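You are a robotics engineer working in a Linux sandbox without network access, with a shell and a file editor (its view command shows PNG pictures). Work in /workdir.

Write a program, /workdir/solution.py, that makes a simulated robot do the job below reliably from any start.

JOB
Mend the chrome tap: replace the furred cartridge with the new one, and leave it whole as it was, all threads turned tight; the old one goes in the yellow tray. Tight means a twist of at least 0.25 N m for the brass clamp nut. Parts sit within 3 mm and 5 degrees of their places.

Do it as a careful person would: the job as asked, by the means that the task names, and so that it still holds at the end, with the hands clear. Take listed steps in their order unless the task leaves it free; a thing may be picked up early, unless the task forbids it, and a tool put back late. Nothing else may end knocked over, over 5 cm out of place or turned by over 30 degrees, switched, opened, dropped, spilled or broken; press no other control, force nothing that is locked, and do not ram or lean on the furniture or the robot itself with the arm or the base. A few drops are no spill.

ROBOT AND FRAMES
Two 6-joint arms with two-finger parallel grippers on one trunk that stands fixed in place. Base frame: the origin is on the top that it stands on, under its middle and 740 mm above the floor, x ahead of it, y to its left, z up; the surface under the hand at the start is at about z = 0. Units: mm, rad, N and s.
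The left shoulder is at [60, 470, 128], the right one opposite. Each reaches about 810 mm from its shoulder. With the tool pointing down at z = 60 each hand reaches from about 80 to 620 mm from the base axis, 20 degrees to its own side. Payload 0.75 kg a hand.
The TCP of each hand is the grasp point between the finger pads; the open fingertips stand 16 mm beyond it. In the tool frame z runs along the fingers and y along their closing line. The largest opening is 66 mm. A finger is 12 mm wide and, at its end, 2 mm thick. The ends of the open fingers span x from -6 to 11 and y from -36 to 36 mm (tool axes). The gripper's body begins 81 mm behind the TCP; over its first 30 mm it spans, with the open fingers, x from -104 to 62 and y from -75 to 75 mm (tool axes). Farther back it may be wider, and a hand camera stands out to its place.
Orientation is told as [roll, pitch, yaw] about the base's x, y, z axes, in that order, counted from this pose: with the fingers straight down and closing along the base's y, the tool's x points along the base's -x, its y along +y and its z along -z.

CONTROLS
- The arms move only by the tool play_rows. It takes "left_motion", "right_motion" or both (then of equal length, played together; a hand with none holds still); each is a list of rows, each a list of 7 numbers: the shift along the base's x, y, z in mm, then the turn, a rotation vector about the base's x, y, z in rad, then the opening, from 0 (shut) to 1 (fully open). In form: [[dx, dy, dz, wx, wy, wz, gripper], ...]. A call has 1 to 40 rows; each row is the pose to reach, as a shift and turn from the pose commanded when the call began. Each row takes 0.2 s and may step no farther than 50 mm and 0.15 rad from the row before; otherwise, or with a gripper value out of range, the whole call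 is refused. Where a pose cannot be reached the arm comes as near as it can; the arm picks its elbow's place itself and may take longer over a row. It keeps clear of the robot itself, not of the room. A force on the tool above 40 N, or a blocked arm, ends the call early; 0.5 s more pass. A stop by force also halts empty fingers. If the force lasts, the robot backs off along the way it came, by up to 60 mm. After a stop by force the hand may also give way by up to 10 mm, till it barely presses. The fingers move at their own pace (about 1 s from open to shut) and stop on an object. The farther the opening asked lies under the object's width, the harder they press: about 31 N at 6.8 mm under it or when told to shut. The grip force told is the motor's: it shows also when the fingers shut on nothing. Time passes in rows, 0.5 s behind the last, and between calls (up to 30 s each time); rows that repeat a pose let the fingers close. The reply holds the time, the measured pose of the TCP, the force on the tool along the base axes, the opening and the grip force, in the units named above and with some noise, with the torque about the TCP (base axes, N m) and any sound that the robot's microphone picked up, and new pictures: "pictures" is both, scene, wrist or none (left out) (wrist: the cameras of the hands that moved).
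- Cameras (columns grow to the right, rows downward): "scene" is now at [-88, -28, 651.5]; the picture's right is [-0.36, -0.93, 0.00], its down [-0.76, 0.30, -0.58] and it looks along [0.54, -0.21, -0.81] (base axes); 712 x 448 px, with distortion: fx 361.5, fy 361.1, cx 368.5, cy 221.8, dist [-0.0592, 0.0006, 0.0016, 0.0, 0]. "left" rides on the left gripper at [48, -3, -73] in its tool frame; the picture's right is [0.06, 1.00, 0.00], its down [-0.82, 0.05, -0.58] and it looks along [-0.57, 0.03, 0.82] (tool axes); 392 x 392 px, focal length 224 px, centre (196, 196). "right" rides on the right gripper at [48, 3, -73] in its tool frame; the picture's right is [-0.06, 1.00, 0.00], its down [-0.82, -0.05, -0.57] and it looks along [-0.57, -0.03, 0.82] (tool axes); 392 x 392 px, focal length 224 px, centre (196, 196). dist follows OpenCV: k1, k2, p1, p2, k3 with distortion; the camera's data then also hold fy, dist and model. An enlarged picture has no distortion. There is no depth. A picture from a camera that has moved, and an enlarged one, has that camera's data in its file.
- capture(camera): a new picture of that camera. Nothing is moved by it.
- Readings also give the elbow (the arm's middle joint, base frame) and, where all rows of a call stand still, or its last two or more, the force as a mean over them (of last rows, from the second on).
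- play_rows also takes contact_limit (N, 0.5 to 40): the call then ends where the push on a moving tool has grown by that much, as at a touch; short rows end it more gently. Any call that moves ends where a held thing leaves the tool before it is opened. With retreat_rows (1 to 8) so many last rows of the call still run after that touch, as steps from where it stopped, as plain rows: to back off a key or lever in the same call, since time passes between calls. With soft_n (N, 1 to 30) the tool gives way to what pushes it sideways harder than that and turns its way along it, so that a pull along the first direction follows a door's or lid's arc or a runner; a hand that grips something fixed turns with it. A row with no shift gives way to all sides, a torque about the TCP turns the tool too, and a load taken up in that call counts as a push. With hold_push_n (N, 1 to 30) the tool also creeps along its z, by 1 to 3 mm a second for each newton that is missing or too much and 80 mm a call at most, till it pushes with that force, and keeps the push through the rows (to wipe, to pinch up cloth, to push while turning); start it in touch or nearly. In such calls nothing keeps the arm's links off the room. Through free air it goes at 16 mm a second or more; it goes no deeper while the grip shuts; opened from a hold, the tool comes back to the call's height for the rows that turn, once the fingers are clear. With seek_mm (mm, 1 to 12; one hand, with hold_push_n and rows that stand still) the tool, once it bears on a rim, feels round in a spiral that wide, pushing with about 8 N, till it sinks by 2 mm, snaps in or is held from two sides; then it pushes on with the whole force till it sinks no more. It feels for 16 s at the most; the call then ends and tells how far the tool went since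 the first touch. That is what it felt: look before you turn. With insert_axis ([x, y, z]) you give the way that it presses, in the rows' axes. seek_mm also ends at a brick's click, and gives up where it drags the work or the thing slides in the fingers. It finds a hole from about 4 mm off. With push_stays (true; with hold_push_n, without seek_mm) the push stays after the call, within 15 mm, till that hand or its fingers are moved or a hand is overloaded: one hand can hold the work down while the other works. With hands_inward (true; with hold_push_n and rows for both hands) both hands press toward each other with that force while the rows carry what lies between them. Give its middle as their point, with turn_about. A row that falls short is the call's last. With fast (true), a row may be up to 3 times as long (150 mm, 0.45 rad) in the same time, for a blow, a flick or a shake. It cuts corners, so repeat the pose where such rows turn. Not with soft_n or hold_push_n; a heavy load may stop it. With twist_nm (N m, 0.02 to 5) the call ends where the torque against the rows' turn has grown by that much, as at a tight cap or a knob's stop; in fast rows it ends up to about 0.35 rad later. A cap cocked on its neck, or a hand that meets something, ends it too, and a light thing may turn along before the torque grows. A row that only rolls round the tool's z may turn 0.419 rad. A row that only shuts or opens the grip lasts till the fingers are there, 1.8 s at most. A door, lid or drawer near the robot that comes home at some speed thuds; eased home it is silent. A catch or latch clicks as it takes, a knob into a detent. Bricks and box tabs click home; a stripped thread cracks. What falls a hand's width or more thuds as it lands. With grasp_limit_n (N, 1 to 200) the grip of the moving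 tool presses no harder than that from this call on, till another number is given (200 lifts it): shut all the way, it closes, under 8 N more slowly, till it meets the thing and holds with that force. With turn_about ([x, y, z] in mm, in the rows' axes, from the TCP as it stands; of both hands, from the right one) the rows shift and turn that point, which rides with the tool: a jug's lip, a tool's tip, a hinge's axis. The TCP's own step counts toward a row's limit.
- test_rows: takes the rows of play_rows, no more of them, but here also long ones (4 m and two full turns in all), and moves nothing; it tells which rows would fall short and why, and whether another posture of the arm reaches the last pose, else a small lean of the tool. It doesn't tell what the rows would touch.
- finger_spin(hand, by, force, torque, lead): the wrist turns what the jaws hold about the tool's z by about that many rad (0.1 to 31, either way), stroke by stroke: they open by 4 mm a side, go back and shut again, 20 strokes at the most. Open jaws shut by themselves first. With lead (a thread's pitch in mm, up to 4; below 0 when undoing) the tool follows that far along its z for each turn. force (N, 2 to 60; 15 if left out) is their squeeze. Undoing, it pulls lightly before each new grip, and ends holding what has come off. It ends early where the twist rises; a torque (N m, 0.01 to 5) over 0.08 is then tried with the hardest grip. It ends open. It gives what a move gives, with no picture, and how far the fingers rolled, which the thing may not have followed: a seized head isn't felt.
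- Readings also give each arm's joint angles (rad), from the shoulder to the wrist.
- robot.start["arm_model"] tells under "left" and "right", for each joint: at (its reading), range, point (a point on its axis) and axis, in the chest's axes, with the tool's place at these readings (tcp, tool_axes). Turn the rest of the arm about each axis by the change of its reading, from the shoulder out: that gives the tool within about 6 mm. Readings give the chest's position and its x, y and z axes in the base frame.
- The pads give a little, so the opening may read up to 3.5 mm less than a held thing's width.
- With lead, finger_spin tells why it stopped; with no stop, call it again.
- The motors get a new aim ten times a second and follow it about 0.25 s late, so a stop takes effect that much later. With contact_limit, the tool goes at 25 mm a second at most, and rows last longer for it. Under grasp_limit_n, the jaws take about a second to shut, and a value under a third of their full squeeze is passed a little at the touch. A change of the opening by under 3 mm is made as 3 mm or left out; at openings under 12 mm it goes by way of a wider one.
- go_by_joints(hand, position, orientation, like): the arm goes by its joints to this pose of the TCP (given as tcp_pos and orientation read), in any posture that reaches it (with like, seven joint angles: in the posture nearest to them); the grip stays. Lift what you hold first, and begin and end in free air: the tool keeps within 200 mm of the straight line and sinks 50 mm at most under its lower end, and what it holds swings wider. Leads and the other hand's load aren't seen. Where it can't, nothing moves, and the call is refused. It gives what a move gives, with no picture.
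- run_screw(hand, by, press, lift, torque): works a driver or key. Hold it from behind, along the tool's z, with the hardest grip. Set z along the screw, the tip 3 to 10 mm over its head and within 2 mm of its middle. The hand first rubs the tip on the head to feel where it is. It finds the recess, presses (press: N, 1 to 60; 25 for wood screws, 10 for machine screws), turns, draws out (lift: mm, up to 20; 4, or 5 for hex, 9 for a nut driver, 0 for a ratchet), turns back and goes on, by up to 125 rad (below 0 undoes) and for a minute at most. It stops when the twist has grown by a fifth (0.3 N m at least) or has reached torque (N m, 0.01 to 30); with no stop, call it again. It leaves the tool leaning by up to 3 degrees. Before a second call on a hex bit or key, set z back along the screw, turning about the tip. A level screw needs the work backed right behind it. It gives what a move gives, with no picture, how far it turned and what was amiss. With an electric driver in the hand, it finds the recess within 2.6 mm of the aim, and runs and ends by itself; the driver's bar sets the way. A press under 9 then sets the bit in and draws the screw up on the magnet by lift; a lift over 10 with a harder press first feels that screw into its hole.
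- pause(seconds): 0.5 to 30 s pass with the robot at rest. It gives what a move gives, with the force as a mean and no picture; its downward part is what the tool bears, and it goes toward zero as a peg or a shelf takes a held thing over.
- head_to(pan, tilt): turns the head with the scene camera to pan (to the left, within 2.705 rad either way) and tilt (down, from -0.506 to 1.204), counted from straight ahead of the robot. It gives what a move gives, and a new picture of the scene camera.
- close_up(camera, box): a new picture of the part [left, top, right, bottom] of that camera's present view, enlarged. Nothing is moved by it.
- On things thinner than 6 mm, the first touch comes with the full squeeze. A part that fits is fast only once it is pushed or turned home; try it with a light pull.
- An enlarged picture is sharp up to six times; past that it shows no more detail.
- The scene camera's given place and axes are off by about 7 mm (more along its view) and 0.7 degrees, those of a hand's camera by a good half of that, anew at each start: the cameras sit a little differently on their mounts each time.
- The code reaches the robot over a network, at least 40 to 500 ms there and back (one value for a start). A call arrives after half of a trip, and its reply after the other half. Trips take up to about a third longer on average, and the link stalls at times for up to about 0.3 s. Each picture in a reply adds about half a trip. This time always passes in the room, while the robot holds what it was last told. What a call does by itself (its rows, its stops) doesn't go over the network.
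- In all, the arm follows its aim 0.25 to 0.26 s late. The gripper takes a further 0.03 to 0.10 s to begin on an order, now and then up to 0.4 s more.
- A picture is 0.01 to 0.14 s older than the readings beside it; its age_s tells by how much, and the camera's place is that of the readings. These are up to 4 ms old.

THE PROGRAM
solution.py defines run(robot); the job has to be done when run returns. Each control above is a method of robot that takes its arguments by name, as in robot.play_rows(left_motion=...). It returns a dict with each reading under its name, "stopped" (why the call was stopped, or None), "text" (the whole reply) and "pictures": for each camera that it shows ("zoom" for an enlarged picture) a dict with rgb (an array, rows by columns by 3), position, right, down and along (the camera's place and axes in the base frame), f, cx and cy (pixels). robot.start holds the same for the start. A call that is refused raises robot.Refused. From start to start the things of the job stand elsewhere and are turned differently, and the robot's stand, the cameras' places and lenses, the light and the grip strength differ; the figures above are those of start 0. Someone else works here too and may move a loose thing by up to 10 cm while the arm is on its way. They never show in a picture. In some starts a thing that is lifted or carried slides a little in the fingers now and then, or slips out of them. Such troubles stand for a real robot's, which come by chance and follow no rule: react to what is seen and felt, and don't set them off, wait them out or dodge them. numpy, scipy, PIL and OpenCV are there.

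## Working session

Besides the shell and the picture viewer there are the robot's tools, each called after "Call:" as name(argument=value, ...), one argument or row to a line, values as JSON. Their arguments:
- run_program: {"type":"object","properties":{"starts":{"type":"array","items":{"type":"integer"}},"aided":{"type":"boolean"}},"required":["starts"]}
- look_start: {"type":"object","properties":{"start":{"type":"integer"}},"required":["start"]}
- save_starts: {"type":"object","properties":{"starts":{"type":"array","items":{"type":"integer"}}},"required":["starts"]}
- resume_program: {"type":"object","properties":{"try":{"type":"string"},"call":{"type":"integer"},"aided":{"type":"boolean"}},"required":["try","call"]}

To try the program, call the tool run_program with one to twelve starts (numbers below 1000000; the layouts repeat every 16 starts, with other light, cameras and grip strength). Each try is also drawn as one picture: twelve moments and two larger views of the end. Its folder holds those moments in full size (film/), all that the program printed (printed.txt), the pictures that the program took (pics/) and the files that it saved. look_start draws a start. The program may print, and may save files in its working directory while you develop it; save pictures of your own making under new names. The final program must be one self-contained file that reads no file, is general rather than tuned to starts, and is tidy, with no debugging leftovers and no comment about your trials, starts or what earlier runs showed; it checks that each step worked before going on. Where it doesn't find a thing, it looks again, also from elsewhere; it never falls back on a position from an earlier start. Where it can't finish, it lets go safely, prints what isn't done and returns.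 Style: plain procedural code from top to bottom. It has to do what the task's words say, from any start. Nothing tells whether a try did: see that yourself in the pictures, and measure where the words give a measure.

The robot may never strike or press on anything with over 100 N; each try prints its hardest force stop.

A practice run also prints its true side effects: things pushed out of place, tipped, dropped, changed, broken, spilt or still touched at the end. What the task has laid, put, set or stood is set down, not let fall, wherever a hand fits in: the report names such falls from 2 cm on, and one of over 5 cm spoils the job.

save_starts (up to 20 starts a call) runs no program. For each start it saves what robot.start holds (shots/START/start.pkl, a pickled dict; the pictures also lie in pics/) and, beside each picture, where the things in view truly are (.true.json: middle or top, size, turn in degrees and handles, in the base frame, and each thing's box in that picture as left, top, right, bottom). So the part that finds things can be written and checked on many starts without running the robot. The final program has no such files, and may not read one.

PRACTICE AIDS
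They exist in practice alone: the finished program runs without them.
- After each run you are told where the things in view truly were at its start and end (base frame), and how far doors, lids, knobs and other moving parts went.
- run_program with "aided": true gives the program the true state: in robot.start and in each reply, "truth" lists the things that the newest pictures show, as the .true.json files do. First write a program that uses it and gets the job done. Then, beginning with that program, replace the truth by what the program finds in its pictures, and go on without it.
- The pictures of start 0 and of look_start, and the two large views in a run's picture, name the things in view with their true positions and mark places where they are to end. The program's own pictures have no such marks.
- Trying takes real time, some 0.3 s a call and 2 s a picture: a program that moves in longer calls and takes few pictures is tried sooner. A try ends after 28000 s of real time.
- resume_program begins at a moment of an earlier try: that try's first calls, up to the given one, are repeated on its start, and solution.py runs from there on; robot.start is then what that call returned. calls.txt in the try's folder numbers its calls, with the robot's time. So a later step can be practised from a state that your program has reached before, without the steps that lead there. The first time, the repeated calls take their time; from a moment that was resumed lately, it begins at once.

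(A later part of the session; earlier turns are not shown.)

View /workdir/pics/m0.png

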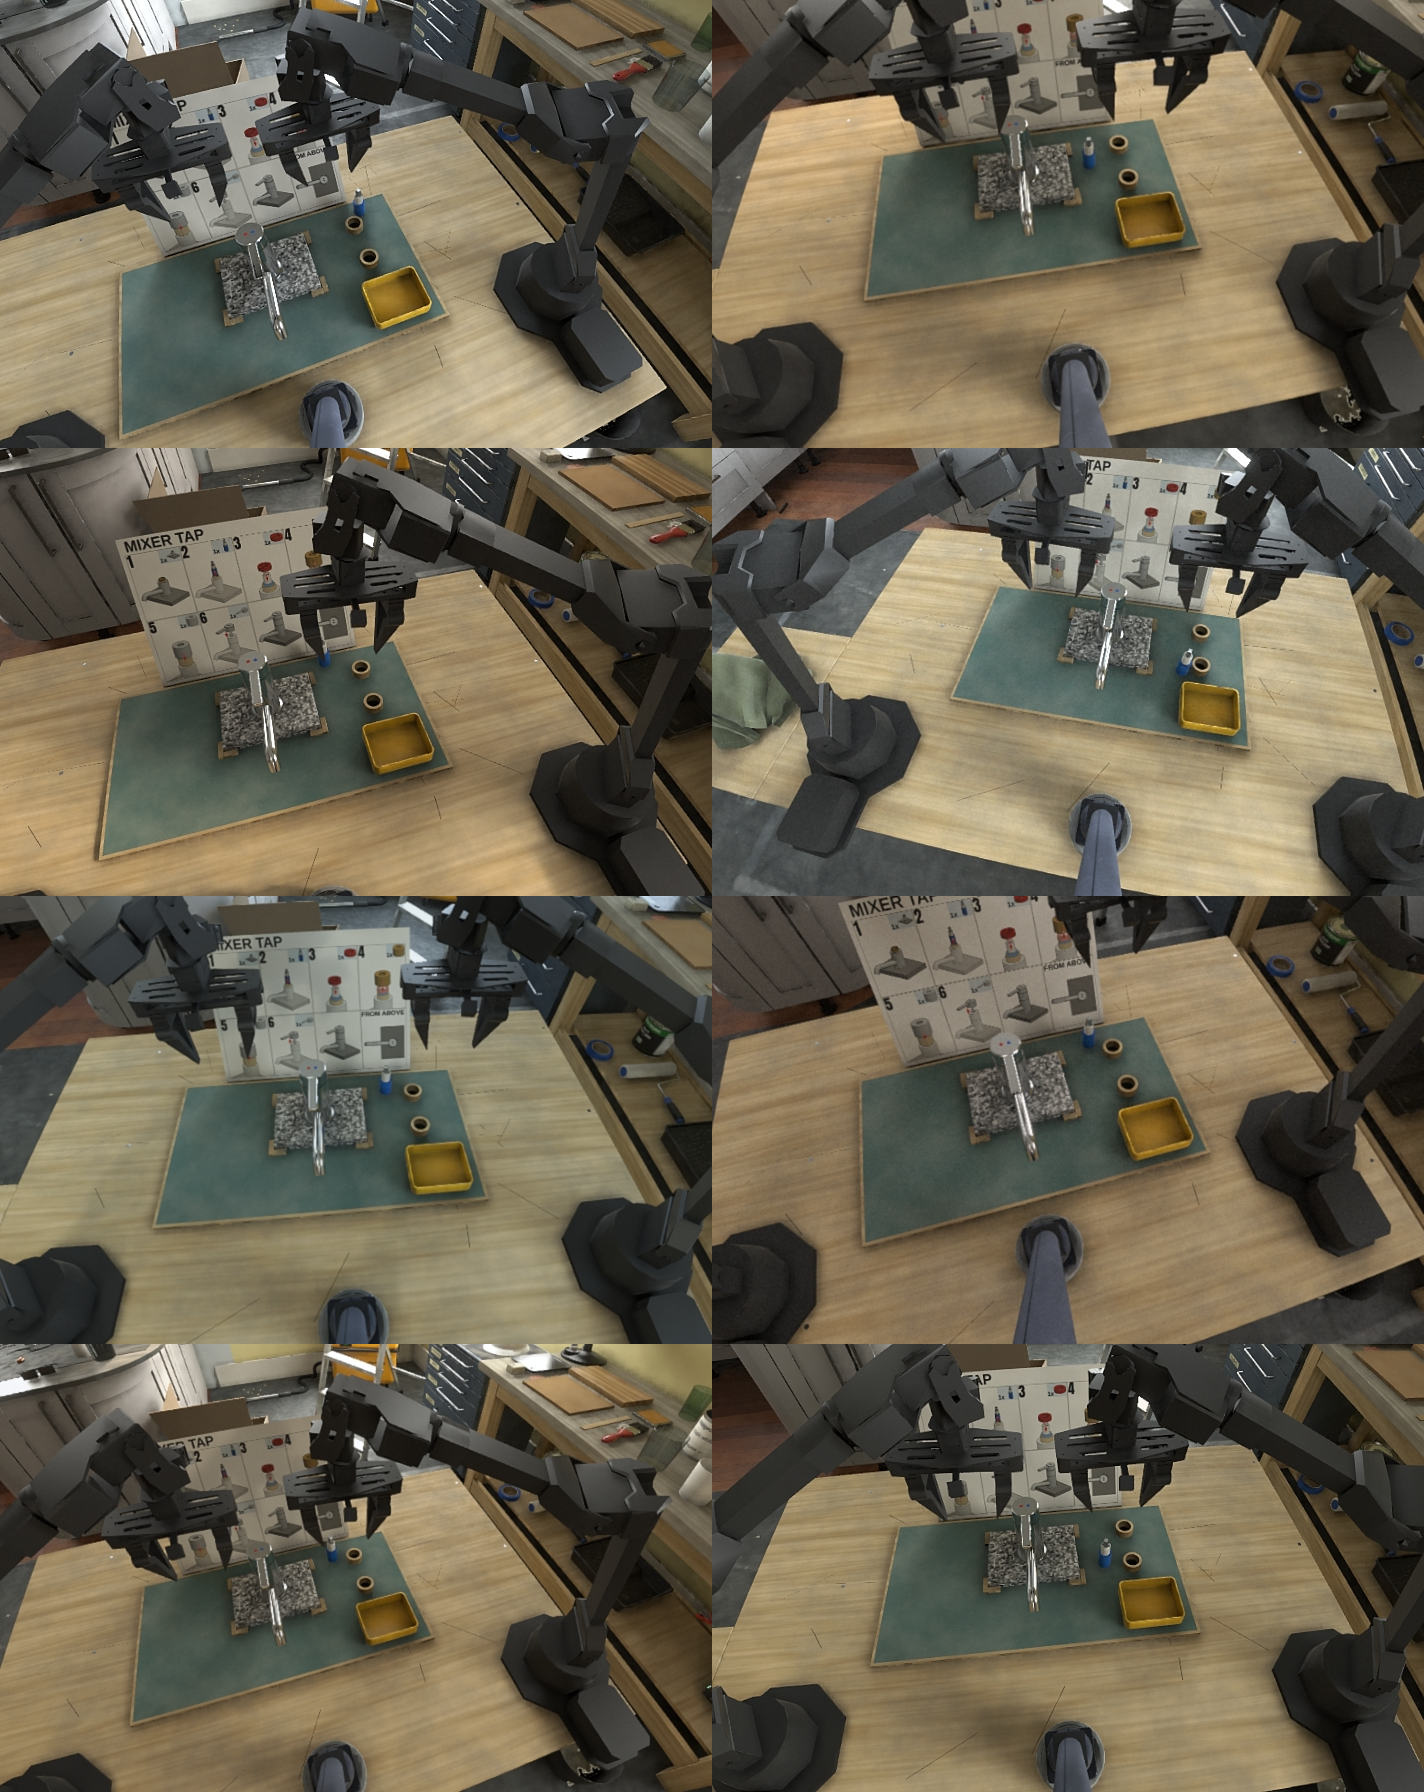

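View /workdir/pics/m1.png

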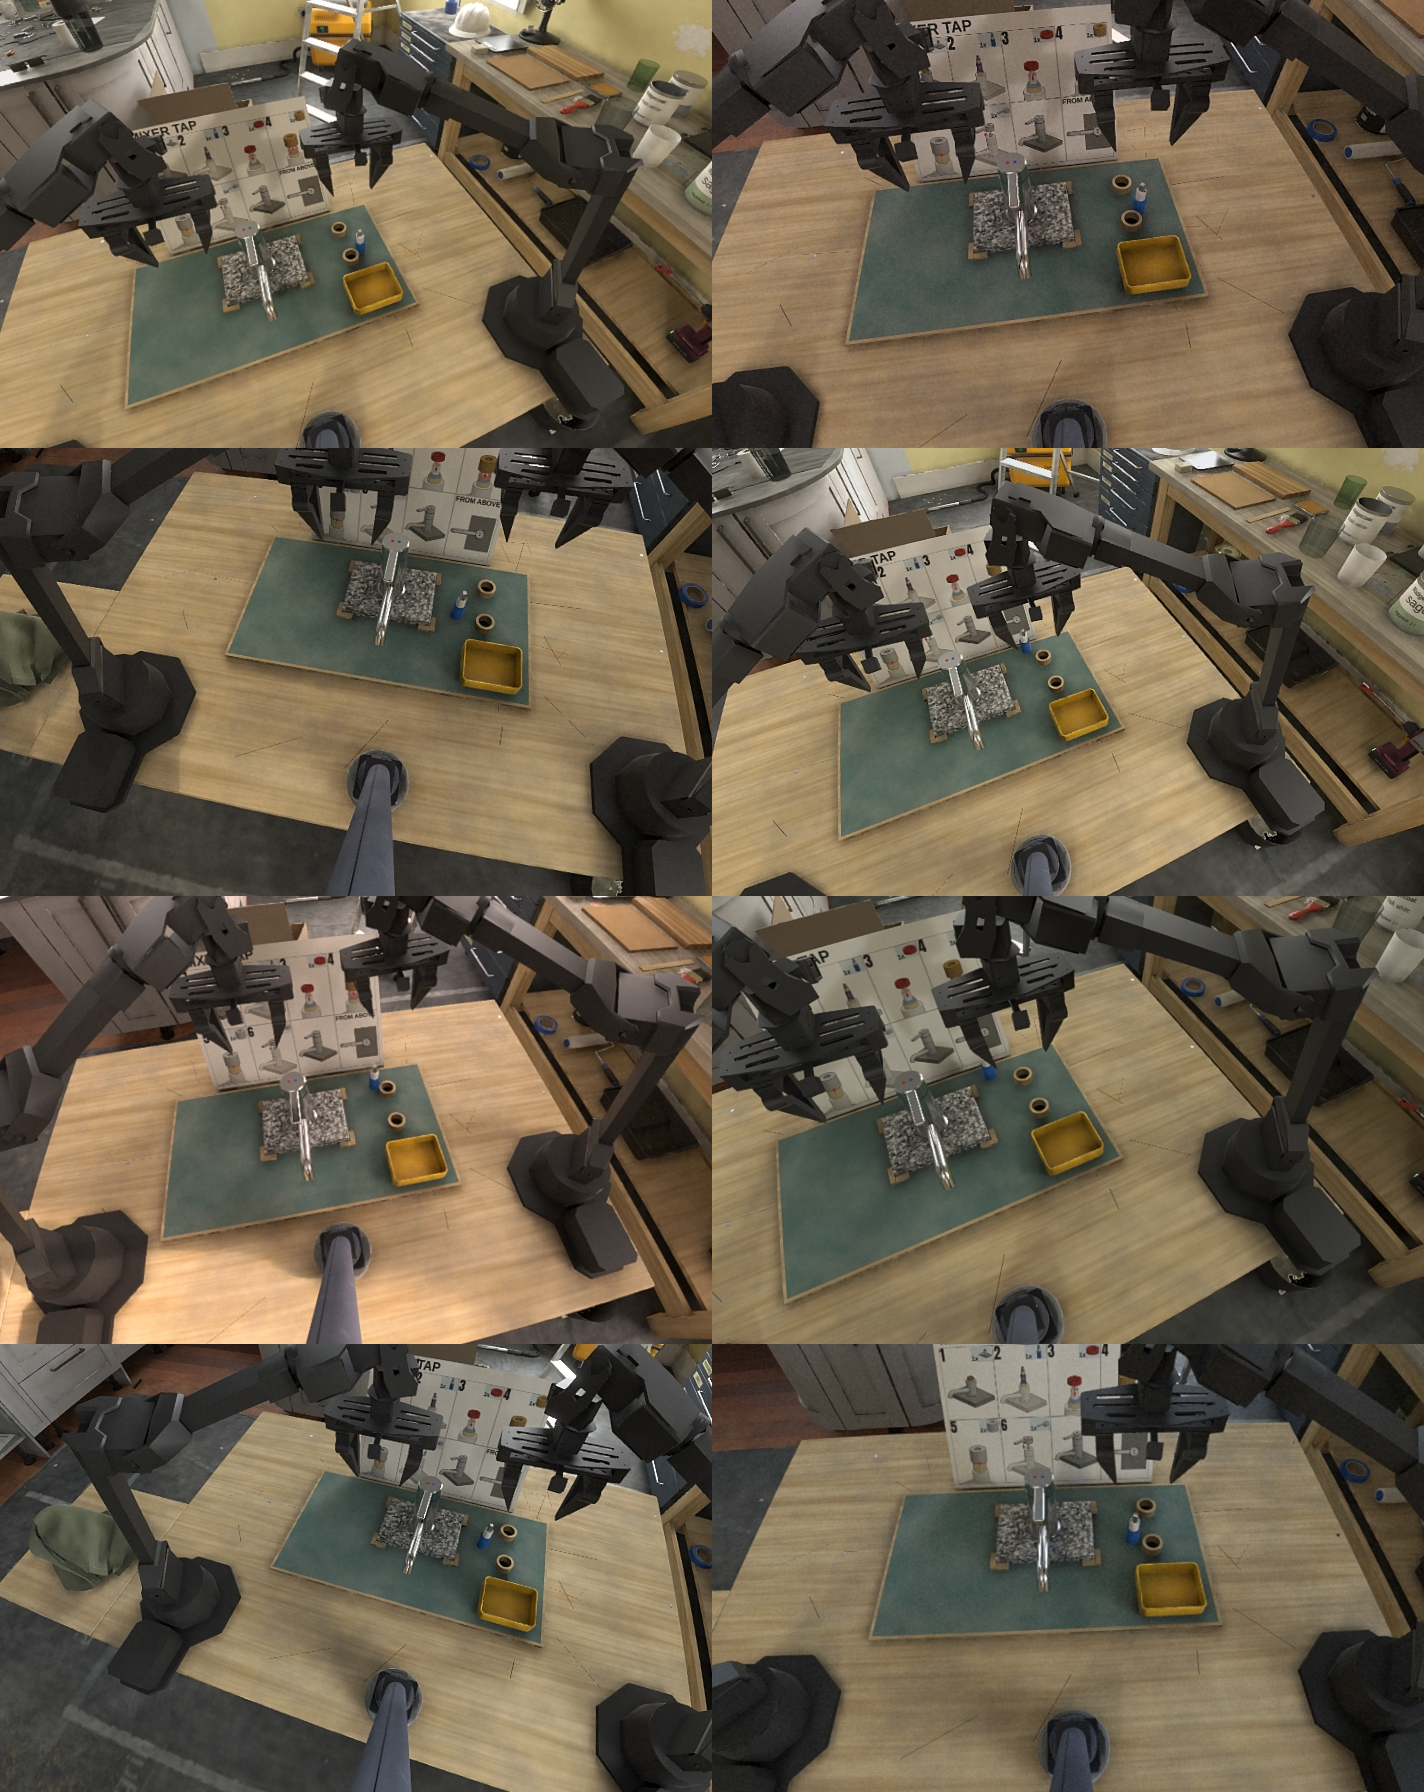

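```bash
cd /workdir; cat > solution.py <<'E'
import numpy as np
from PIL import Image
def run(robot):
    n=8
    r=robot.play_rows(left_motion=[[-60*(i+1)/n,200*(i+1)/n,0,0,0,0,1] for i in range(n)],right_motion=[[-60*(i+1)/n,-250*(i+1)/n,0,0,0,0,1] for i in range(n)])
    print(r['text'])
    r=robot.head_to(pan=0.08,tilt=0.75)
    print(r['text'])
    p=r['pictures']['scene']
    def px(X):
        d=np.array(X)-p['position']
        return p['cx']+p['f']*d@p['right']/(d@p['along']),p['cy']+p['f']*d@p['down']/(d@p['along'])
    for X,h in [((540,40,133),115),((570,145,190),45),((570,-65,190),45),((500,145,70),45),((500,-65,70),45),((270,40,100),55),((320,-160,30),50)]:
        u,v=px(X)
        z=robot.close_up(camera='scene',box=[int(u-h*1.3),int(v-h),int(u+h*1.3),int(v+h)])
        print(z['text'],z['pictures']['zoom']['rgb'].shape)
E
```

```text
(no output)
```

Call:
run_program(
  starts=[0],
)

```text
start 0: the program ran to its end; ended at 9 s after 9 calls; force stops 0; side effects: none; picture: runs/003_start0/film.png
truly, at the start (base frame, mm): new cartridge middle [375.0, -184.0, 49.0], turned 120.0 degrees; chrome shroud middle [290.0, 40.0, 120.0], turned -90.0 degrees; chrome tap lever middle [257.0, 40.0, 152.0], turned -90.0 degrees; yellow tray top [150.0, -175.0, 13.0], turned -90.0 degrees; mixer tap body middle [244.0, 40.0, 62.0], turned -90.0 degrees; plumbing job board middle [250.0, 40.0, 14.0], turned -90.0 degrees; yellow tray middle [150.0, -175.0, 24.0], turned -90.0 degrees; tap leaflet middle [520.0, 40.0, 133.0], turned -90.0 degrees
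truly, at the end (base frame, mm): new cartridge middle [375.0, -184.0, 49.0], turned 120.0 degrees; chrome shroud middle [290.0, 40.0, 120.0], turned -90.0 degrees; chrome tap lever middle [257.0, 40.0, 152.0], turned -90.0 degrees; yellow tray top [150.0, -175.0, 13.0], turned -90.0 degrees; yellow tray middle [150.0, -175.0, 24.0], turned -90.0 degrees; mixer tap body middle [244.0, 40.0, 62.0], turned -90.0 degrees; plumbing job board middle [250.0, 40.0, 14.0], turned -90.0 degrees; tap leaflet middle [520.0, 40.0, 133.0], turned -90.0 degrees
clock: 2.3
left_tcp_pos: [214.1, 290.3, 294.9]
left_orientation: [0.005, 0.003, -0.006]
left_contact_force: [3.9, -5.4, 4.6]
left_wrist_torque: [-0.2, -0.06, 0.06]
left_gripper_width: 65.9
left_grasp_force: 0.1
left_joint angles: [0.862, -0.375, 0.0, 1.726, -0.002, 1.798, 0.857]
left_elbow: [24.0, 511.9, 429.0]
right_tcp_pos: [208.0, -358.6, 294.3]
right_orientation: [0.0, 0.005, 0.003]
right_contact_force: [2.9, 3.8, 4.0]
right_wrist_torque: [0.17, -0.31, -0.01]
right_gripper_width: 65.9
right_grasp_force: 0.1
right_joint angles: [0.642, -0.541, 0.0, 1.848, 0.003, 1.84, 0.637]
right_elbow: [-23.1, -532.2, 416.1]
left joints allow a turn about the tool's z of: [3.84, -2.094]
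right joints allow a turn about the tool's z of: [2.269, -3.665]
chest position: [0.0, 0.1, 127.9]
chest axes: [[1.0, 0.0, 0.0], [0.0, 1.0, 0.0], [0.0, 0.0, 1.0]]
head pan, tilt: [-0.372, 0.953]
clock: 4.0
left_tcp_pos: [214.7, 292.2, 294.2]
left_orientation: [0.007, 0.005, -0.003]
left_contact_force: [4.6, -5.6, 5.1]
left_wrist_torque: [0.0, -0.17, 0.07]
left_gripper_width: 65.9
left_grasp_force: 0.1
left_joint angles: [0.855, -0.377, 0.0, 1.73, 0.0, 1.799, 0.85]
left_elbow: [24.0, 511.9, 429.0]
right_tcp_pos: [207.4, -359.3, 294.2]
right_orientation: [-0.002, 0.007, 0.005]
right_contact_force: [3.6, 3.6, 4.3]
right_wrist_torque: [0.13, -0.24, -0.03]
right_gripper_width: 65.9
right_grasp_force: 0.1
right_joint angles: [0.639, -0.543, 0.0, 1.85, 0.003, 1.841, 0.635]
right_elbow: [-23.1, -532.2, 416.1]
chest position: [0.0, 0.1, 127.9]
chest axes: [[1.0, 0.0, 0.0], [0.0, 1.0, 0.0], [0.0, 0.0, 1.0]]
head pan, tilt: [0.08, 0.749]
1.91 times; it has an f, cx and cy of its own (449, 712, 3)
4.93 times; it has an f, cx and cy of its own (449, 712, 3)
4.93 times; it has an f, cx and cy of its own (449, 712, 3)
4.95 times; it has an f, cx and cy of its own (449, 712, 3)
4.95 times; it has an f, cx and cy of its own (449, 712, 3)
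4.01 times; it has an f, cx and cy of its own (449, 712, 3)
4.34 times; it has an f, cx and cy of its own (449, 712, 3)
```

```bash
cd /workdir; ls runs/003_start0 runs/003_start0/pics; cat runs/003_start0/calls.txt; cat > mont.py <<'E'
import sys
from PIL import Image, ImageDraw
def mont(out, files, cols=2, w=None):
    ims=[Image.open(f).convert('RGB') for f in files]
    if w: ims=[i.resize((w,int(i.height*w/i.width)),Image.LANCZOS) for i in ims]
    W=max(i.width for i in ims);H=max(i.height for i in ims)
    M=Image.new('RGB',(W*cols,H*((len(ims)+cols-1)//cols)))
    for k,i in enumerate(ims):
        ImageDraw.Draw(i).text((2,2),files[k].split('/')[-1][:-4],fill=(255,0,255))
        M.paste(i,((k%cols)*W,(k//cols)*H))
    M.save(out)
if __name__=='__main__':
    mont(sys.argv[1],sys.argv[4:],int(sys.argv[2]),int(sys.argv[3]))
E
python3 mont.py pics/a.png 2 0 $(ls runs/003_start0/pics/*zoom*.png | tail -6)
```

```text
runs/003_start0:
calls.txt
film
film.png
pics
printed.txt
solution.py

runs/003_start0/pics:
000_left.json
000_left.png
000_right.json
000_right.png
000_scene.json
000_scene.png
002_scene.json
002_scene.png
003_zoom.json
003_zoom.png
004_zoom.json
004_zoom.png
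005_zoom.json
005_zoom.png
006_zoom.json
006_zoom.png
007_zoom.json
007_zoom.png
008_zoom.json
008_zoom.png
009_zoom.json
009_zoom.png
1 2.3 s play_rows
2 4.0 s head_to
3 4.6 s close_up
4 5.2 s close_up
5 5.8 s close_up
6 6.4 s close_up
7 7.0 s close_up
8 7.6 s close_up
9 8.2 s close_up
```

View /workdir/pics/a.png

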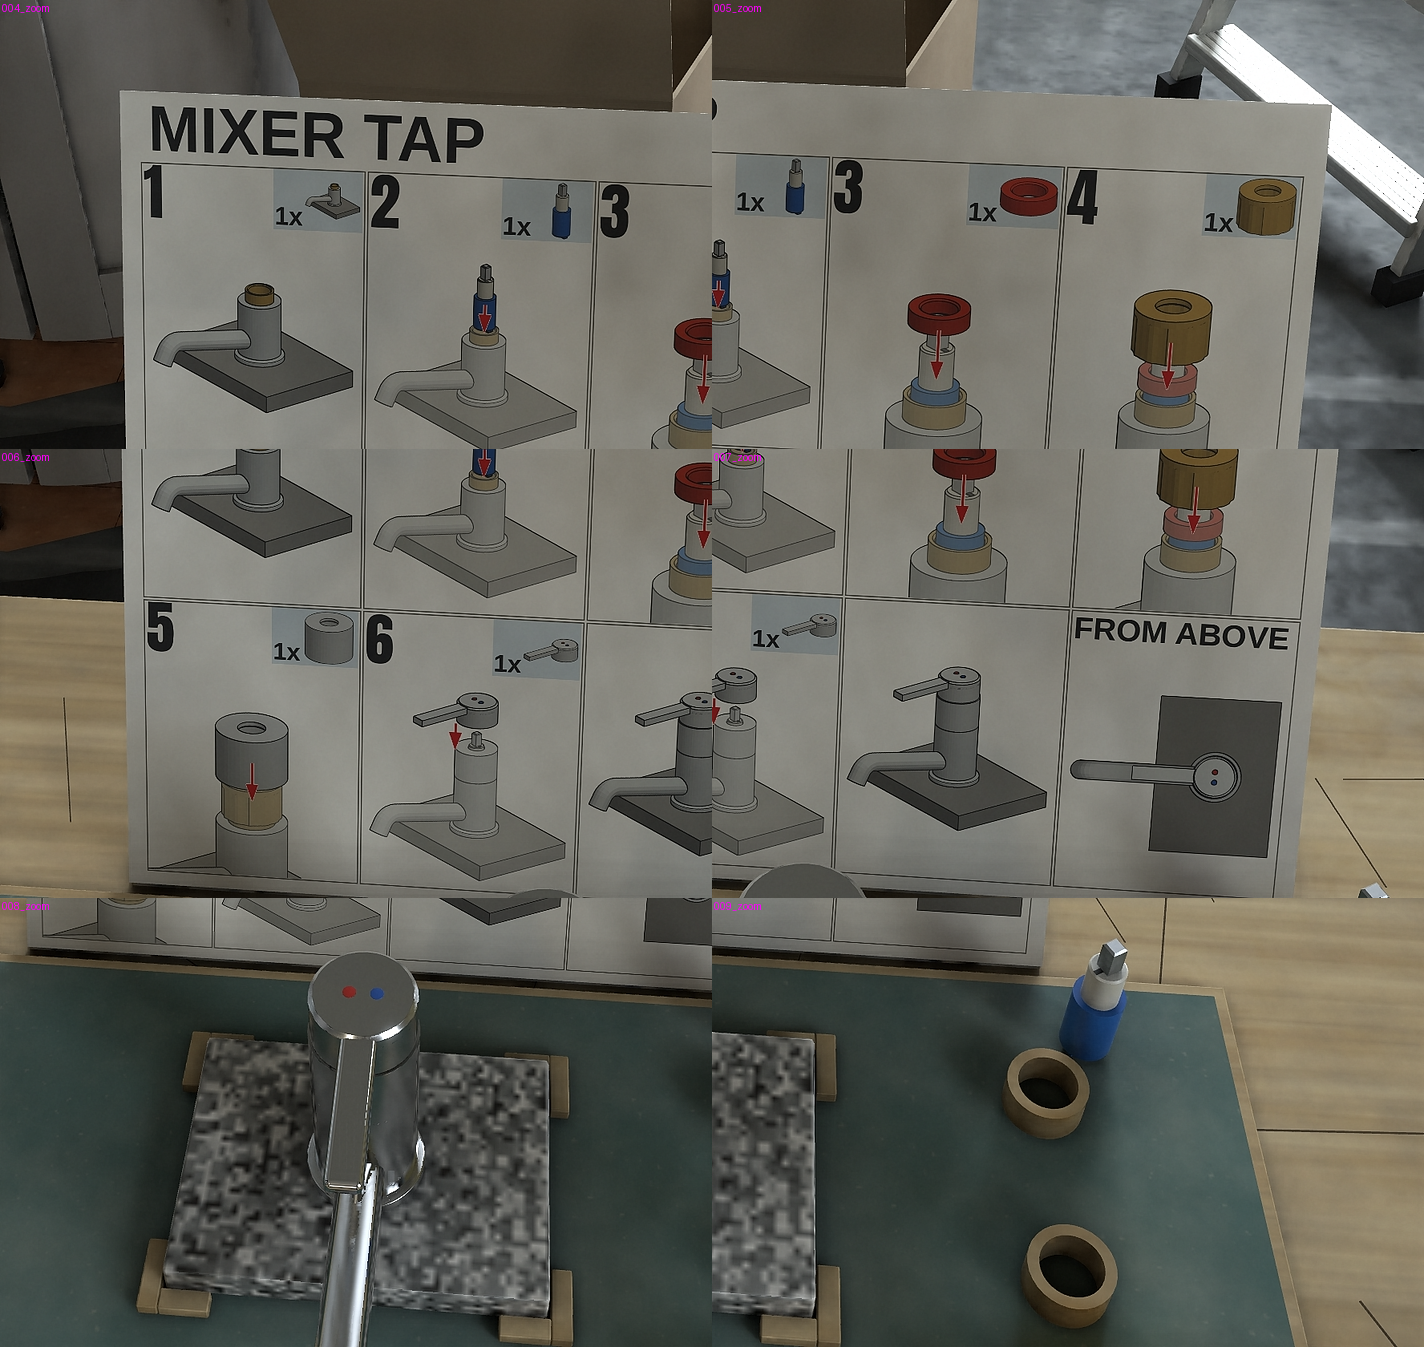

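```bash
cd /workdir; mkdir -p dev
cat > dev/lib0.py <<'E'
import json, pickle
import numpy as np, cv2
from scipy.spatial.transform import Rotation as Rot
R0=np.diag([-1.,1.,-1.])
S={}
LOG=[]
def note(name,kw,r):
    S['n']=S.get('n',0)+1
    if 'right_tcp_pos' in r: S['r']=r
    d={k:(np.array(v).tolist() if isinstance(v,np.ndarray) else v) for k,v in r.items() if k not in('pictures','arm_model')}
    with open('log.jsonl','a') as f: f.write(json.dumps(dict(n=S['n'],call=name,kw=kw,r=d),default=lambda o:np.array(o).tolist())+'\n')
    return r
def call(name,**kw):
    return note(name,kw,getattr(S['robot'],name)(**kw))
def init(robot):
    S['robot']=robot;S['r']=robot.start;S['n']=-1
    note('start',{},robot.start)
    S['g']={h:(1. if robot.start[h+'_gripper_width']>64 else 0. if robot.start[h+'_grasp_force']>3 else robot.start[h+'_gripper_width']/66) for h in('left','right')}
def pos(h='right'): return np.array(S['r'][h+'_tcp_pos'],float)
def rot(h='right'): return Rot.from_euler('xyz',S['r'][h+'_orientation']).as_matrix()@R0
def rpy(r,p,y): return Rot.from_euler('xyz',[r,p,y]).as_matrix()@R0
def show(t='',h='right'):
    r=S['r'];print(S['n'],t,'t',r['clock'],'p',r[h+'_tcp_pos'],'o',r[h+'_orientation'],'F',r[h+'_contact_force'],'T',r[h+'_wrist_torque'],'w',r[h+'_gripper_width'],r[h+'_grasp_force'],r['stopped'] or '')
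def shift(d,w=(0,0,0),h='right',g=None,step=25,astep=.12,hold=0,**kw):
    d=np.array(d,float);w=np.array(w,float)
    if g is not None:S['g'][h]=g
    n=int(min(40-hold,max(1,np.ceil(np.linalg.norm(d)/step),np.ceil(np.linalg.norm(w)/astep))))
    rows=[[*(d*min(i+1,n)/n),*(w*min(i+1,n)/n),S['g'][h]] for i in range(n+hold)]
    return call('play_rows',**{h+'_motion':[[float(x) for x in r] for r in rows]},**kw)
def goto(p,R=None,h='right',it=1,**kw):
    for _ in range(it):
        w=Rot.from_matrix(R@rot(h).T).as_rotvec() if R is not None else (0,0,0)
        r=shift(np.array(p)-pos(h),w,h,**kw)
    return r
def grip(g,h='right',**kw): return shift((0,0,0),h=h,g=g,hold=1,**kw)
def cap(c='right'): return call('capture',camera=c)['pictures'][c]
def zoom(box,c='right'): return call('close_up',camera=c,box=[int(round(b)) for b in box])['pictures']['zoom']
def proj(p,X):
    d=np.array(X,float)-p['position']
    return np.array([p['cx']+p['f']*d@p['right']/(d@p['along']),p['cy']+p['f']*d@p['down']/(d@p['along'])])
def zoomat(p,X,h,c='right',asp=1):
    u,v=proj(p,X);H,W=p['rgb'].shape[:2]
    u=np.clip(u,h*asp,W-h*asp);v=np.clip(v,h,H-h)
    return zoom([u-h*asp,v-h,u+h*asp,v+h],c)
E
cat > dev/e1.py <<'E'
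def run(robot):
    init(robot)
    goto([214,290,295],h='left')
    goto([290,40,260],rpy(0,0,0),it=2);show()
    cap()
    for g in (1,.6,.3,0):
        grip(g);show('g');cap();zoom([98,98,294,294])
    grip(1)
    for y in (-.6,-1.2,0,.6,1.2,0):
        goto([290,40,230],rpy(0,0,y));show('yaw');cap()
    for d in ([1,0,0],[1,0,0],[1,0,0],[1,0,0],[-1,0,0],[-1,0,0],[-1,0,0],[-1,0,0],[0,1,0],[0,1,0],[0,1,0],[0,-1,0],[0,-1,0],[0,-1,0],[0,0,1],[0,0,1],[0,0,1],[0,0,1],[0,0,-1],[0,0,-1],[0,0,-1],[0,0,-1]):
        shift(d);show(str(d))
    call('pause',seconds=3);show('pause')
    goto([330,-184,230],rpy(0,0,0))
    goto([350,-184,130],rpy(0,0,0),it=2);show()
    p=cap();zoomat(p,[375,-184,60],70)
    goto([340,-184,150],rpy(0,0,0))
    goto([300,-184,110],rpy(0,-.6,0),it=2);show()
    p=cap();zoomat(p,[375,-184,50],70)
E
cat dev/lib0.py dev/e1.py > solution.py
```

```text
(no output)
```

Call:
run_program(
  starts=[0],
  aided=true,
)

```text
start 0: the program ran to its end; ended at 71 s after 62 calls; force stops 0; side effects: none; picture: runs/004_start0/film.png
truly, at the start (base frame, mm): new cartridge middle [375.0, -184.0, 49.0], turned 120.0 degrees; chrome shroud middle [290.0, 40.0, 120.0], turned -90.0 degrees; chrome tap lever middle [257.0, 40.0, 152.0], turned -90.0 degrees; yellow tray top [150.0, -175.0, 13.0], turned -90.0 degrees; mixer tap body middle [244.0, 40.0, 62.0], turned -90.0 degrees; plumbing job board middle [250.0, 40.0, 14.0], turned -90.0 degrees; yellow tray middle [150.0, -175.0, 24.0], turned -90.0 degrees; tap leaflet middle [520.0, 40.0, 133.0], turned -90.0 degrees
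truly, at the end (base frame, mm): new cartridge middle [375.0, -184.0, 49.0], turned 120.0 degrees; chrome shroud middle [290.0, 40.0, 120.0], turned -90.0 degrees; chrome tap lever middle [257.0, 40.0, 152.0], turned -90.0 degrees; yellow tray top [150.0, -175.0, 13.0], turned -90.0 degrees; yellow tray middle [150.0, -175.0, 24.0], turned -90.0 degrees; mixer tap body middle [244.0, 40.0, 62.0], turned -90.0 degrees; plumbing job board middle [250.0, 40.0, 14.0], turned -90.0 degrees; tap leaflet middle [520.0, 40.0, 133.0], turned -90.0 degrees
 [281.5, -10.4, 254.2] o [-0.002, 0.002, 0.038] F [-0.6, -2.6, 1.1] T [-0.01, -0.06, -0.08] w 65.5 0.0 
35 [-1, 0, 0] t 36.5 p [281.5, -10.3, 254.2] o [0.0, 0.002, 0.038] F [-1.0, -2.0, 1.0] T [0.04, -0.07, 0.0] w 65.5 0.0 
36 [-1, 0, 0] t 37.6 p [281.4, -10.3, 254.3] o [0.0, 0.002, 0.038] F [-0.2, -2.0, 2.0] T [0.0, -0.07, -0.01] w 65.5 0.0 
37 [-1, 0, 0] t 38.7 p [281.4, -10.3, 254.3] o [0.0, 0.002, 0.038] F [-1.1, -2.0, 0.9] T [0.05, -0.1, -0.01] w 65.5 0.1 
38 [0, 1, 0] t 39.8 p [280.3, -9.5, 254.1] o [0.0, 0.002, 0.04] F [-1.2, -1.4, 0.4] T [0.03, -0.04, 0.01] w 65.5 0.0 
39 [0, 1, 0] t 40.9 p [280.3, -9.5, 254.1] o [0.0, 0.002, 0.04] F [-0.7, -2.0, 2.0] T [0.09, -0.1, -0.02] w 65.5 0.1 
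40 [0, 1, 0] t 42.0 p [280.2, -9.4, 254.1] o [0.0, 0.002, 0.04] F [-0.5, -1.9, 1.2] T [0.09, -0.07, -0.03] w 65.5 0.1 
41 [0, -1, 0] t 43.1 p [280.2, -9.4, 254.1] o [0.0, 0.002, 0.04] F [-0.5, -0.5, 0.5] T [0.2, -0.1, 0.01] w 65.5 0.0 
42 [0, -1, 0] t 44.2 p [280.1, -9.4, 254.0] o [0.0, 0.002, 0.04] F [0.6, -0.2, 0.7] T [0.21, -0.12, -0.02] w 65.5 0.1 
43 [0, -1, 0] t 45.4 p [280.5, -8.8, 242.8] o [-0.022, 0.014, 0.04] F [7.0, 12.3, 4.0] T [-0.22, 0.03, -0.02] w 65.5 0.1 
44 [0, 0, 1] t 46.5 p [280.0, -9.9, 247.7] o [-0.016, 0.009, 0.04] F [-2.0, -4.2, -4.6] T [0.25, -0.2, -0.05] w 65.5 0.1 
45 [0, 0, 1] t 47.5 p [279.8, -10.2, 246.8] o [-0.017, 0.01, 0.04] F [5.4, 11.8, 3.1] T [-0.31, 0.1, -0.05] w 65.5 0.0 
46 [0, 0, 1] t 48.7 p [279.0, -11.6, 256.8] o [-0.002, 0.002, 0.04] F [-0.5, -1.0, 0.2] T [0.01, -0.06, -0.01] w 65.5 0.2 
47 [0, 0, 1] t 49.8 p [279.0, -11.6, 256.6] o [-0.002, 0.004, 0.04] F [1.8, 3.3, 2.5] T [-0.13, 0.03, 0.0] w 65.5 0.1 
48 [0, 0, -1] t 50.9 p [278.9, -11.6, 256.5] o [-0.002, 0.004, 0.04] F [1.7, 2.5, 2.0] T [-0.13, -0.02, -0.02] w 65.5 0.2 
49 [0, 0, -1] t 52.0 p [279.3, -10.8, 251.4] o [-0.012, 0.009, 0.042] F [3.4, 7.3, 3.7] T [-0.31, 0.06, 0.02] w 65.5 0.0 
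50 [0, 0, -1] t 53.1 p [279.8, -10.0, 243.3] o [-0.025, 0.014, 0.042] F [7.4, 15.6, 5.2] T [-0.33, 0.11, 0.01] w 65.5 0.1 
51 [0, 0, -1] t 54.2 p [279.8, -9.8, 242.5] o [-0.023, 0.014, 0.042] F [7.7, 17.5, 4.9] T [-0.31, 0.02, 0.0] w 65.5 0.0 
52 pause t 58.1 p [279.7, -9.9, 243.0] o [-0.023, 0.014, 0.042] F [7.6, 15.4, 4.6] T [-0.22, 0.06, 0.01] w 65.5 0.0 
55  t 63.6 p [350.4, -186.9, 125.1] o [-0.009, 0.011, 0.002] F [-6.5, -8.1, -3.5] T [0.25, -0.17, -0.03] w 65.5 0.0 
60  t 69.3 p [300.2, -183.2, 114.3] o [0.008, -0.614, 0.005] F [0.9, 4.2, 1.4] T [-0.26, 0.07, -0.25] w 65.5 0.0
```

```bash
cd /workdir; head -24 runs/004_start0/printed.txt; ls runs/004_start0 runs/004_start0/pics | tr '\n' ' '; python3 - <<E
import json
for l in open('/workdir/runs/004_start0/log.jsonl'):
    d=json.loads(l)
    if d['n'] in (2,3,4,17,18): print(d['n'],d['call'],str(d['kw'])[-100:],d['r']['text'][-700:] if d['n']==3 else d['r'].get('right_tcp_pos'), d['r']['stopped'])
E
```

```text
3  t 5.7 p [281.4, -24.8, 272.9] o [-0.005, 0.002, 0.007] F [-1.0, -3.3, 0.8] T [0.23, -0.15, 0.01] w 65.9 0.1 
5 g t 7.6 p [281.3, -24.7, 272.9] o [-0.004, 0.002, 0.007] F [-1.3, -1.5, 0.8] T [0.2, -0.16, -0.02] w 65.9 0.0 
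8 g t 10.6 p [281.2, -24.6, 272.9] o [-0.004, 0.002, 0.0] F [-0.5, -1.8, 1.1] T [0.04, -0.14, 0.01] w 40.1 0.0 
11 g t 13.3 p [281.2, -24.5, 272.7] o [-0.004, 0.003, 0.0] F [-0.5, -0.8, -0.2] T [0.06, -0.09, -0.04] w 19.9 0.0 
14 g t 16.0 p [281.5, -24.6, 272.6] o [-0.007, -0.002, -0.002] F [-0.1, -0.3, 1.1] T [0.04, 0.07, 0.04] w 0.0 23.6 
18 yaw t 20.5 p [281.0, -22.2, 269.0] o [-0.009, 0.002, -0.047] F [-0.9, -2.2, 2.0] T [-0.25, 0.05, 0.01] w 65.5 0.0 
20 yaw t 22.1 p [281.6, -20.0, 266.9] o [-0.004, 0.0, -0.101] F [-1.6, -1.4, 2.9] T [-0.33, 0.06, -0.01] w 65.5 0.0 
22 yaw t 23.9 p [281.6, -16.9, 263.3] o [-0.002, 0.0, -0.101] F [-0.5, -2.9, 2.6] T [-0.33, 0.08, 0.03] w 65.5 0.1 
24 yaw t 25.6 p [281.9, -16.2, 261.9] o [-0.004, 0.0, -0.082] F [-0.8, -2.0, 2.3] T [-0.31, 0.06, -0.06] w 65.5 0.0 
26 yaw t 27.5 p [281.3, -11.7, 258.1] o [0.004, -0.002, 0.035] F [-0.4, -2.7, 1.2] T [-0.1, -0.03, -0.05] w 65.5 0.1 
28 yaw t 29.2 p [281.4, -10.8, 254.6] o [-0.002, 0.002, 0.035] F [-1.5, -3.2, 1.5] T [-0.05, -0.02, -0.05] w 65.5 0.1 
30 [1, 0, 0] t 30.9 p [281.4, -10.6, 254.5] o [-0.002, 0.002, 0.035] F [-0.9, -2.4, 1.0] T [-0.04, -0.07, -0.03] w 65.5 0.1 
31 [1, 0, 0] t 32.0 p [281.4, -10.6, 254.5] o [-0.002, 0.002, 0.037] F [-1.1, -2.4, 0.7] T [0.03, -0.07, -0.06] w 65.5 0.0 
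32 [1, 0, 0] t 33.1 p [281.4, -10.4, 254.2] o [-0.002, 0.002, 0.038] F [-1.8, -2.6, 1.6] T [-0.05, -0.05, -0.07] w 65.5 0.2 
33 [1, 0, 0] t 34.2 p [281.5, -10.4, 254.2] o [-0.002, 0.002, 0.038] F [-1.1, -1.2, 1.3] T [-0.01, -0.01, -0.07] w 65.5 0.1 
34 [-1, 0, 0] t 35.3 p [281.5, -10.4, 254.2] o [-0.002, 0.002, 0.038] F [-0.6, -2.6, 1.1] T [-0.01, -0.06, -0.08] w 65.5 0.0 
35 [-1, 0, 0] t 36.5 p [281.5, -10.3, 254.2] o [0.0, 0.002, 0.038] F [-1.0, -2.0, 1.0] T [0.04, -0.07, 0.0] w 65.5 0.0 
36 [-1, 0, 0] t 37.6 p [281.4, -10.3, 254.3] o [0.0, 0.002, 0.038] F [-0.2, -2.0, 2.0] T [0.0, -0.07, -0.01] w 65.5 0.0 
37 [-1, 0, 0] t 38.7 p [281.4, -10.3, 254.3] o [0.0, 0.002, 0.038] F [-1.1, -2.0, 0.9] T [0.05, -0.1, -0.01] w 65.5 0.1 
38 [0, 1, 0] t 39.8 p [280.3, -9.5, 254.1] o [0.0, 0.002, 0.04] F [-1.2, -1.4, 0.4] T [0.03, -0.04, 0.01] w 65.5 0.0 
39 [0, 1, 0] t 40.9 p [280.3, -9.5, 254.1] o [0.0, 0.002, 0.04] F [-0.7, -2.0, 2.0] T [0.09, -0.1, -0.02] w 65.5 0.1 
40 [0, 1, 0] t 42.0 p [280.2, -9.4, 254.1] o [0.0, 0.002, 0.04] F [-0.5, -1.9, 1.2] T [0.09, -0.07, -0.03] w 65.5 0.1 
41 [0, -1, 0] t 43.1 p [280.2, -9.4, 254.1] o [0.0, 0.002, 0.04] F [-0.5, -0.5, 0.5] T [0.2, -0.1, 0.01] w 65.5 0.0 
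42 [0, -1, 0] t 44.2 p [280.1, -9.4, 254.0] o [0.0, 0.002, 0.04] F [0.6, -0.2, 0.7] T [0.21, -0.12, -0.02] w 65.5 0.1 
runs/004_start0: calls.txt film film.png log.jsonl pics printed.txt solution.py  runs/004_start0/pics: 000_left.json 000_left.png 000_right.json 000_right.png 000_scene.json 000_scene.png 005_right.json 005_right.png 007_right.json 007_right.png 008_zoom.json 008_zoom.png 010_right.json 010_right.png 012_zoom.json 012_zoom.png 014_right.json 014_right.png 015_zoom.json 015_zoom.png 018_right.json 018_right.png 019_zoom.json 019_zoom.png 022_right.json 022_right.png 025_right.json 025_right.png 027_right.json 027_right.png 029_right.json 029_right.png 032_right.json 032_right.png 034_right.json 034_right.png 067_right.json 067_right.png 068_zoom.json 068_zoom.png 073_right.json 073_right.png 074_zoom.json 074_zoom.png 2 play_rows 50.0, -29.80000000000001, 0.010027378333468432, -0.010974885919750672, -0.005054907917926941, 1.0]]} [281.1, -25.4, 274.1] None
3 play_rows 5.4, -14.100000000000023, 0.005006977916655897, -0.001982487678282495, -0.007004983083316911, 1.0]]} , -0.365, 0.0, 1.702, 0.0, 1.815, 0.859]
left_elbow: [26.0, 508.9, 429.0]
right_tcp_pos: [281.4, -24.8, 272.9]
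right_orientation: [-0.005, 0.002, 0.007]
right_contact_force: [-1.0, -3.3, 0.8]
right_wrist_torque: [0.23, -0.15, 0.01]
right_gripper_width: 65.9
right_grasp_force: 0.1
right_joint angles: [1.11, 0.759, 0.0, 0.216, 0.0, 2.171, 1.101]
right_elbow: [171.0, -245.9, 305.0]
right hand out of reach, approached as far as the arm can: row 1 (row 1: the arm is stretched; short by 21.0 mm and 0.0 rad)
right joints allow a turn about the tool's z of: [1.92, -4.014]
chest position: [0.0, 0.1, 127.9]
chest axes: [[1.0, 0.0, 0.0], [0.0, 1.0, 0.0], [0.0, 0.0, 1.0]]
head pan, tilt: [-0.372, 0.953] None
4 capture {'camera': 'right'} None None
17 play_rows {'right_motion': [[0.0, 0.0, 0.0, 0.0, 0.0, 0.0, 1.0], [0.0, 0.0, 0.0, 0.0, 0.0, 0.0, 1.0]]} [281.3, -24.4, 272.5] None
18 play_rows 999999999989, 64.4, -42.5, 0.006791509747107453, -0.0020934210711076283, -0.6019975117473776, 1.0]]} [281.0, -22.2, 269.0] None
```

```bash
cd /workdir; P=runs/004_start0/pics; python3 mont.py pics/a.png 4 392 $P/007_right.png $P/010_right.png $P/014_right.png $P/015_zoom.png $P/018_right.png $P/019_zoom.png $P/068_zoom.png $P/074_zoom.png; cat $P/074_zoom.json; sed -n 1,14p runs/004_start0/calls.txt
```

```text
{"position": [217.5, -181.8, 147.1], "right": [0.039, 0.9983, 0.0423], "down": [0.3365, -0.053, 0.9401], "along": [0.9408, -0.0225, -0.3381], "f": 626.8, "cx": 196.0, "cy": 327.6, "age_s": 0.035}1 2.6 s play_rows
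2 4.6 s play_rows
3 5.7 s play_rows
4 6.1 s capture
5 7.6 s play_rows
6 8.0 s capture
7 8.6 s close_up
8 10.6 s play_rows
9 11.0 s capture
10 11.6 s close_up
11 13.3 s play_rows
12 13.7 s capture
13 14.3 s close_up
14 16.0 s play_rows
```

View /workdir/pics/a.png

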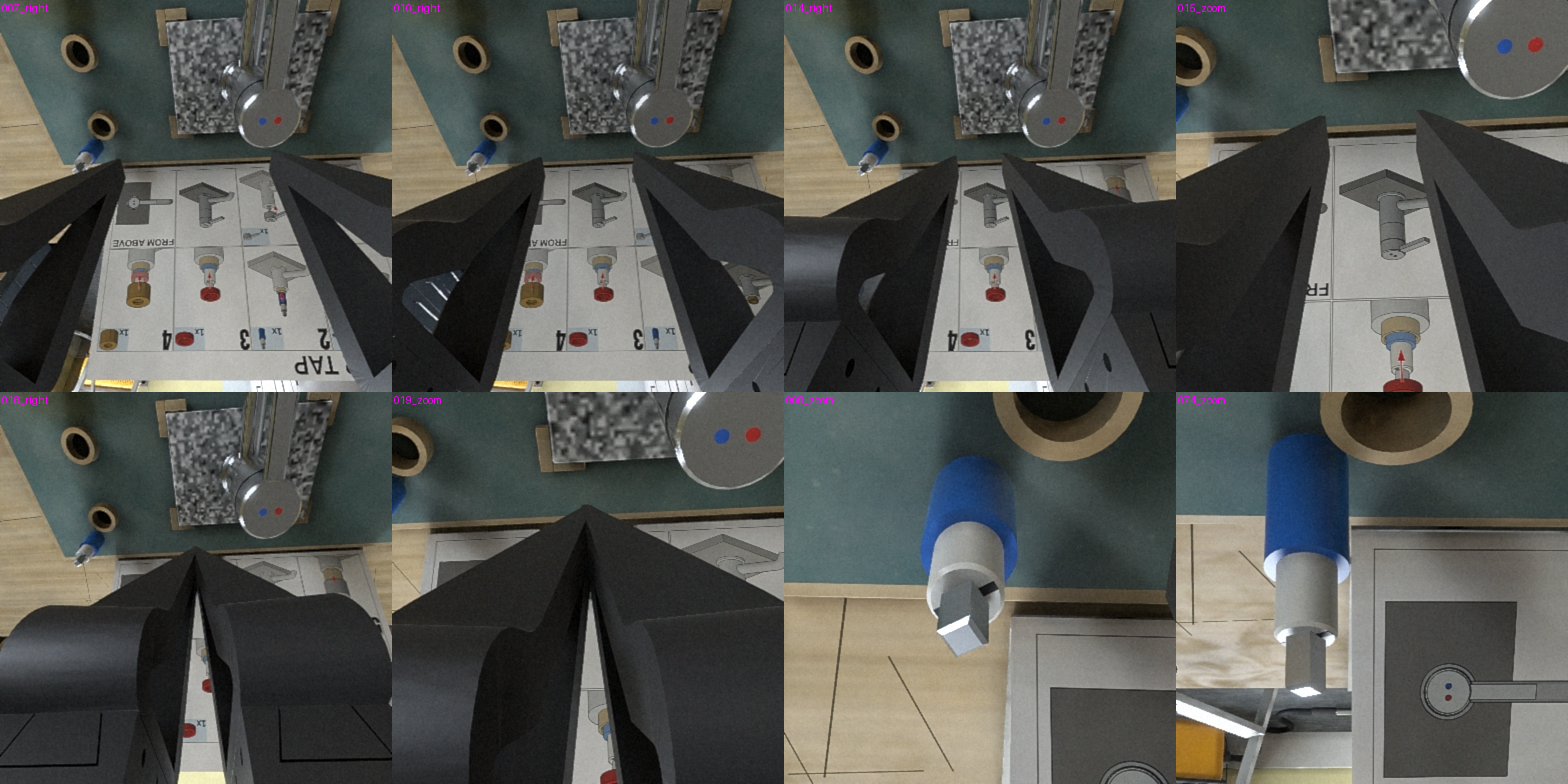

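```bash
cd /workdir
python3 - <<'E'
s=open('/workdir/dev/lib0.py').read()
s=s.replace("""    with open('log.jsonl'""","""    for c,p in r.get('pictures',{}).items():
        cv2.imwrite('p%03d_%s.png'%(S['n'],c),p['rgb'][:,:,::-1]); d.setdefault('pics',{})[c]={k:v for k,v in p.items() if k!='rgb'}
    if 'arm_model' in r: d['arm_model']=r['arm_model']
    with open('log.jsonl'""")
s=s.replace("h='right'","h='left'").replace("c='right'","c='left'")
s=s.replace("r['stopped'] or '')","r['stopped'] or '','REACH' if 'out of reach' in r['text'] else '')")
s+='''def yt(yaw,tilt): return Rot.from_euler('yz',[-np.radians(tilt),np.radians(yaw)]).as_matrix()@R0
'''
open('/workdir/dev/lib0.py','w').write(s)
E
cat > dev/e2.py <<'E'
def run(robot):
    init(robot)
    goto([214,-330,295],h='right')
    call('head_to',pan=0.08,tilt=0.85)
    goto([300,120,260],yt(-30,10))
    for p,y,t in [([350,90,200],-50,0),([370,60,205],-50,10),([390,40,205],-50,15),([390,40,205],-20,15),([390,40,205],-80,15),([370,100,190],-70,0),([370,100,190],-20,0),([370,100,190],-120,0),([320,60,200],0,0),([320,60,200],-30,0),([320,60,200],30,0),
                  ([330,200,200],-70,10),([330,200,120],-70,10),([390,190,120],-90,10),([280,220,80],-50,15),([280,220,200],-50,15),([240,-30,200],-20,15),([240,-30,120],-20,15),([240,-30,200],-20,15),([390,40,215],-50,20)]:
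        goto(p,yt(y,t),it=2);show();cap()
    p=cap()
    for b in ([0,0,196,196],[196,0,392,196]): zoom(b)
    goto([375,60,195],yt(-50,15),it=2);show()
    for d in [[1,0,0]]*5+[[-1,0,0]]*5+[[0,1,0]]*5+[[0,-1,0]]*5+[[0,0,1]]*5+[[0,0,-1]]*5:
        shift(d);show(str(d));cap()
    for i in range(4): call('pause',seconds=1);show('pause')
E
cat dev/lib0.py dev/e2.py > solution.py
```

```text
(no output)
```

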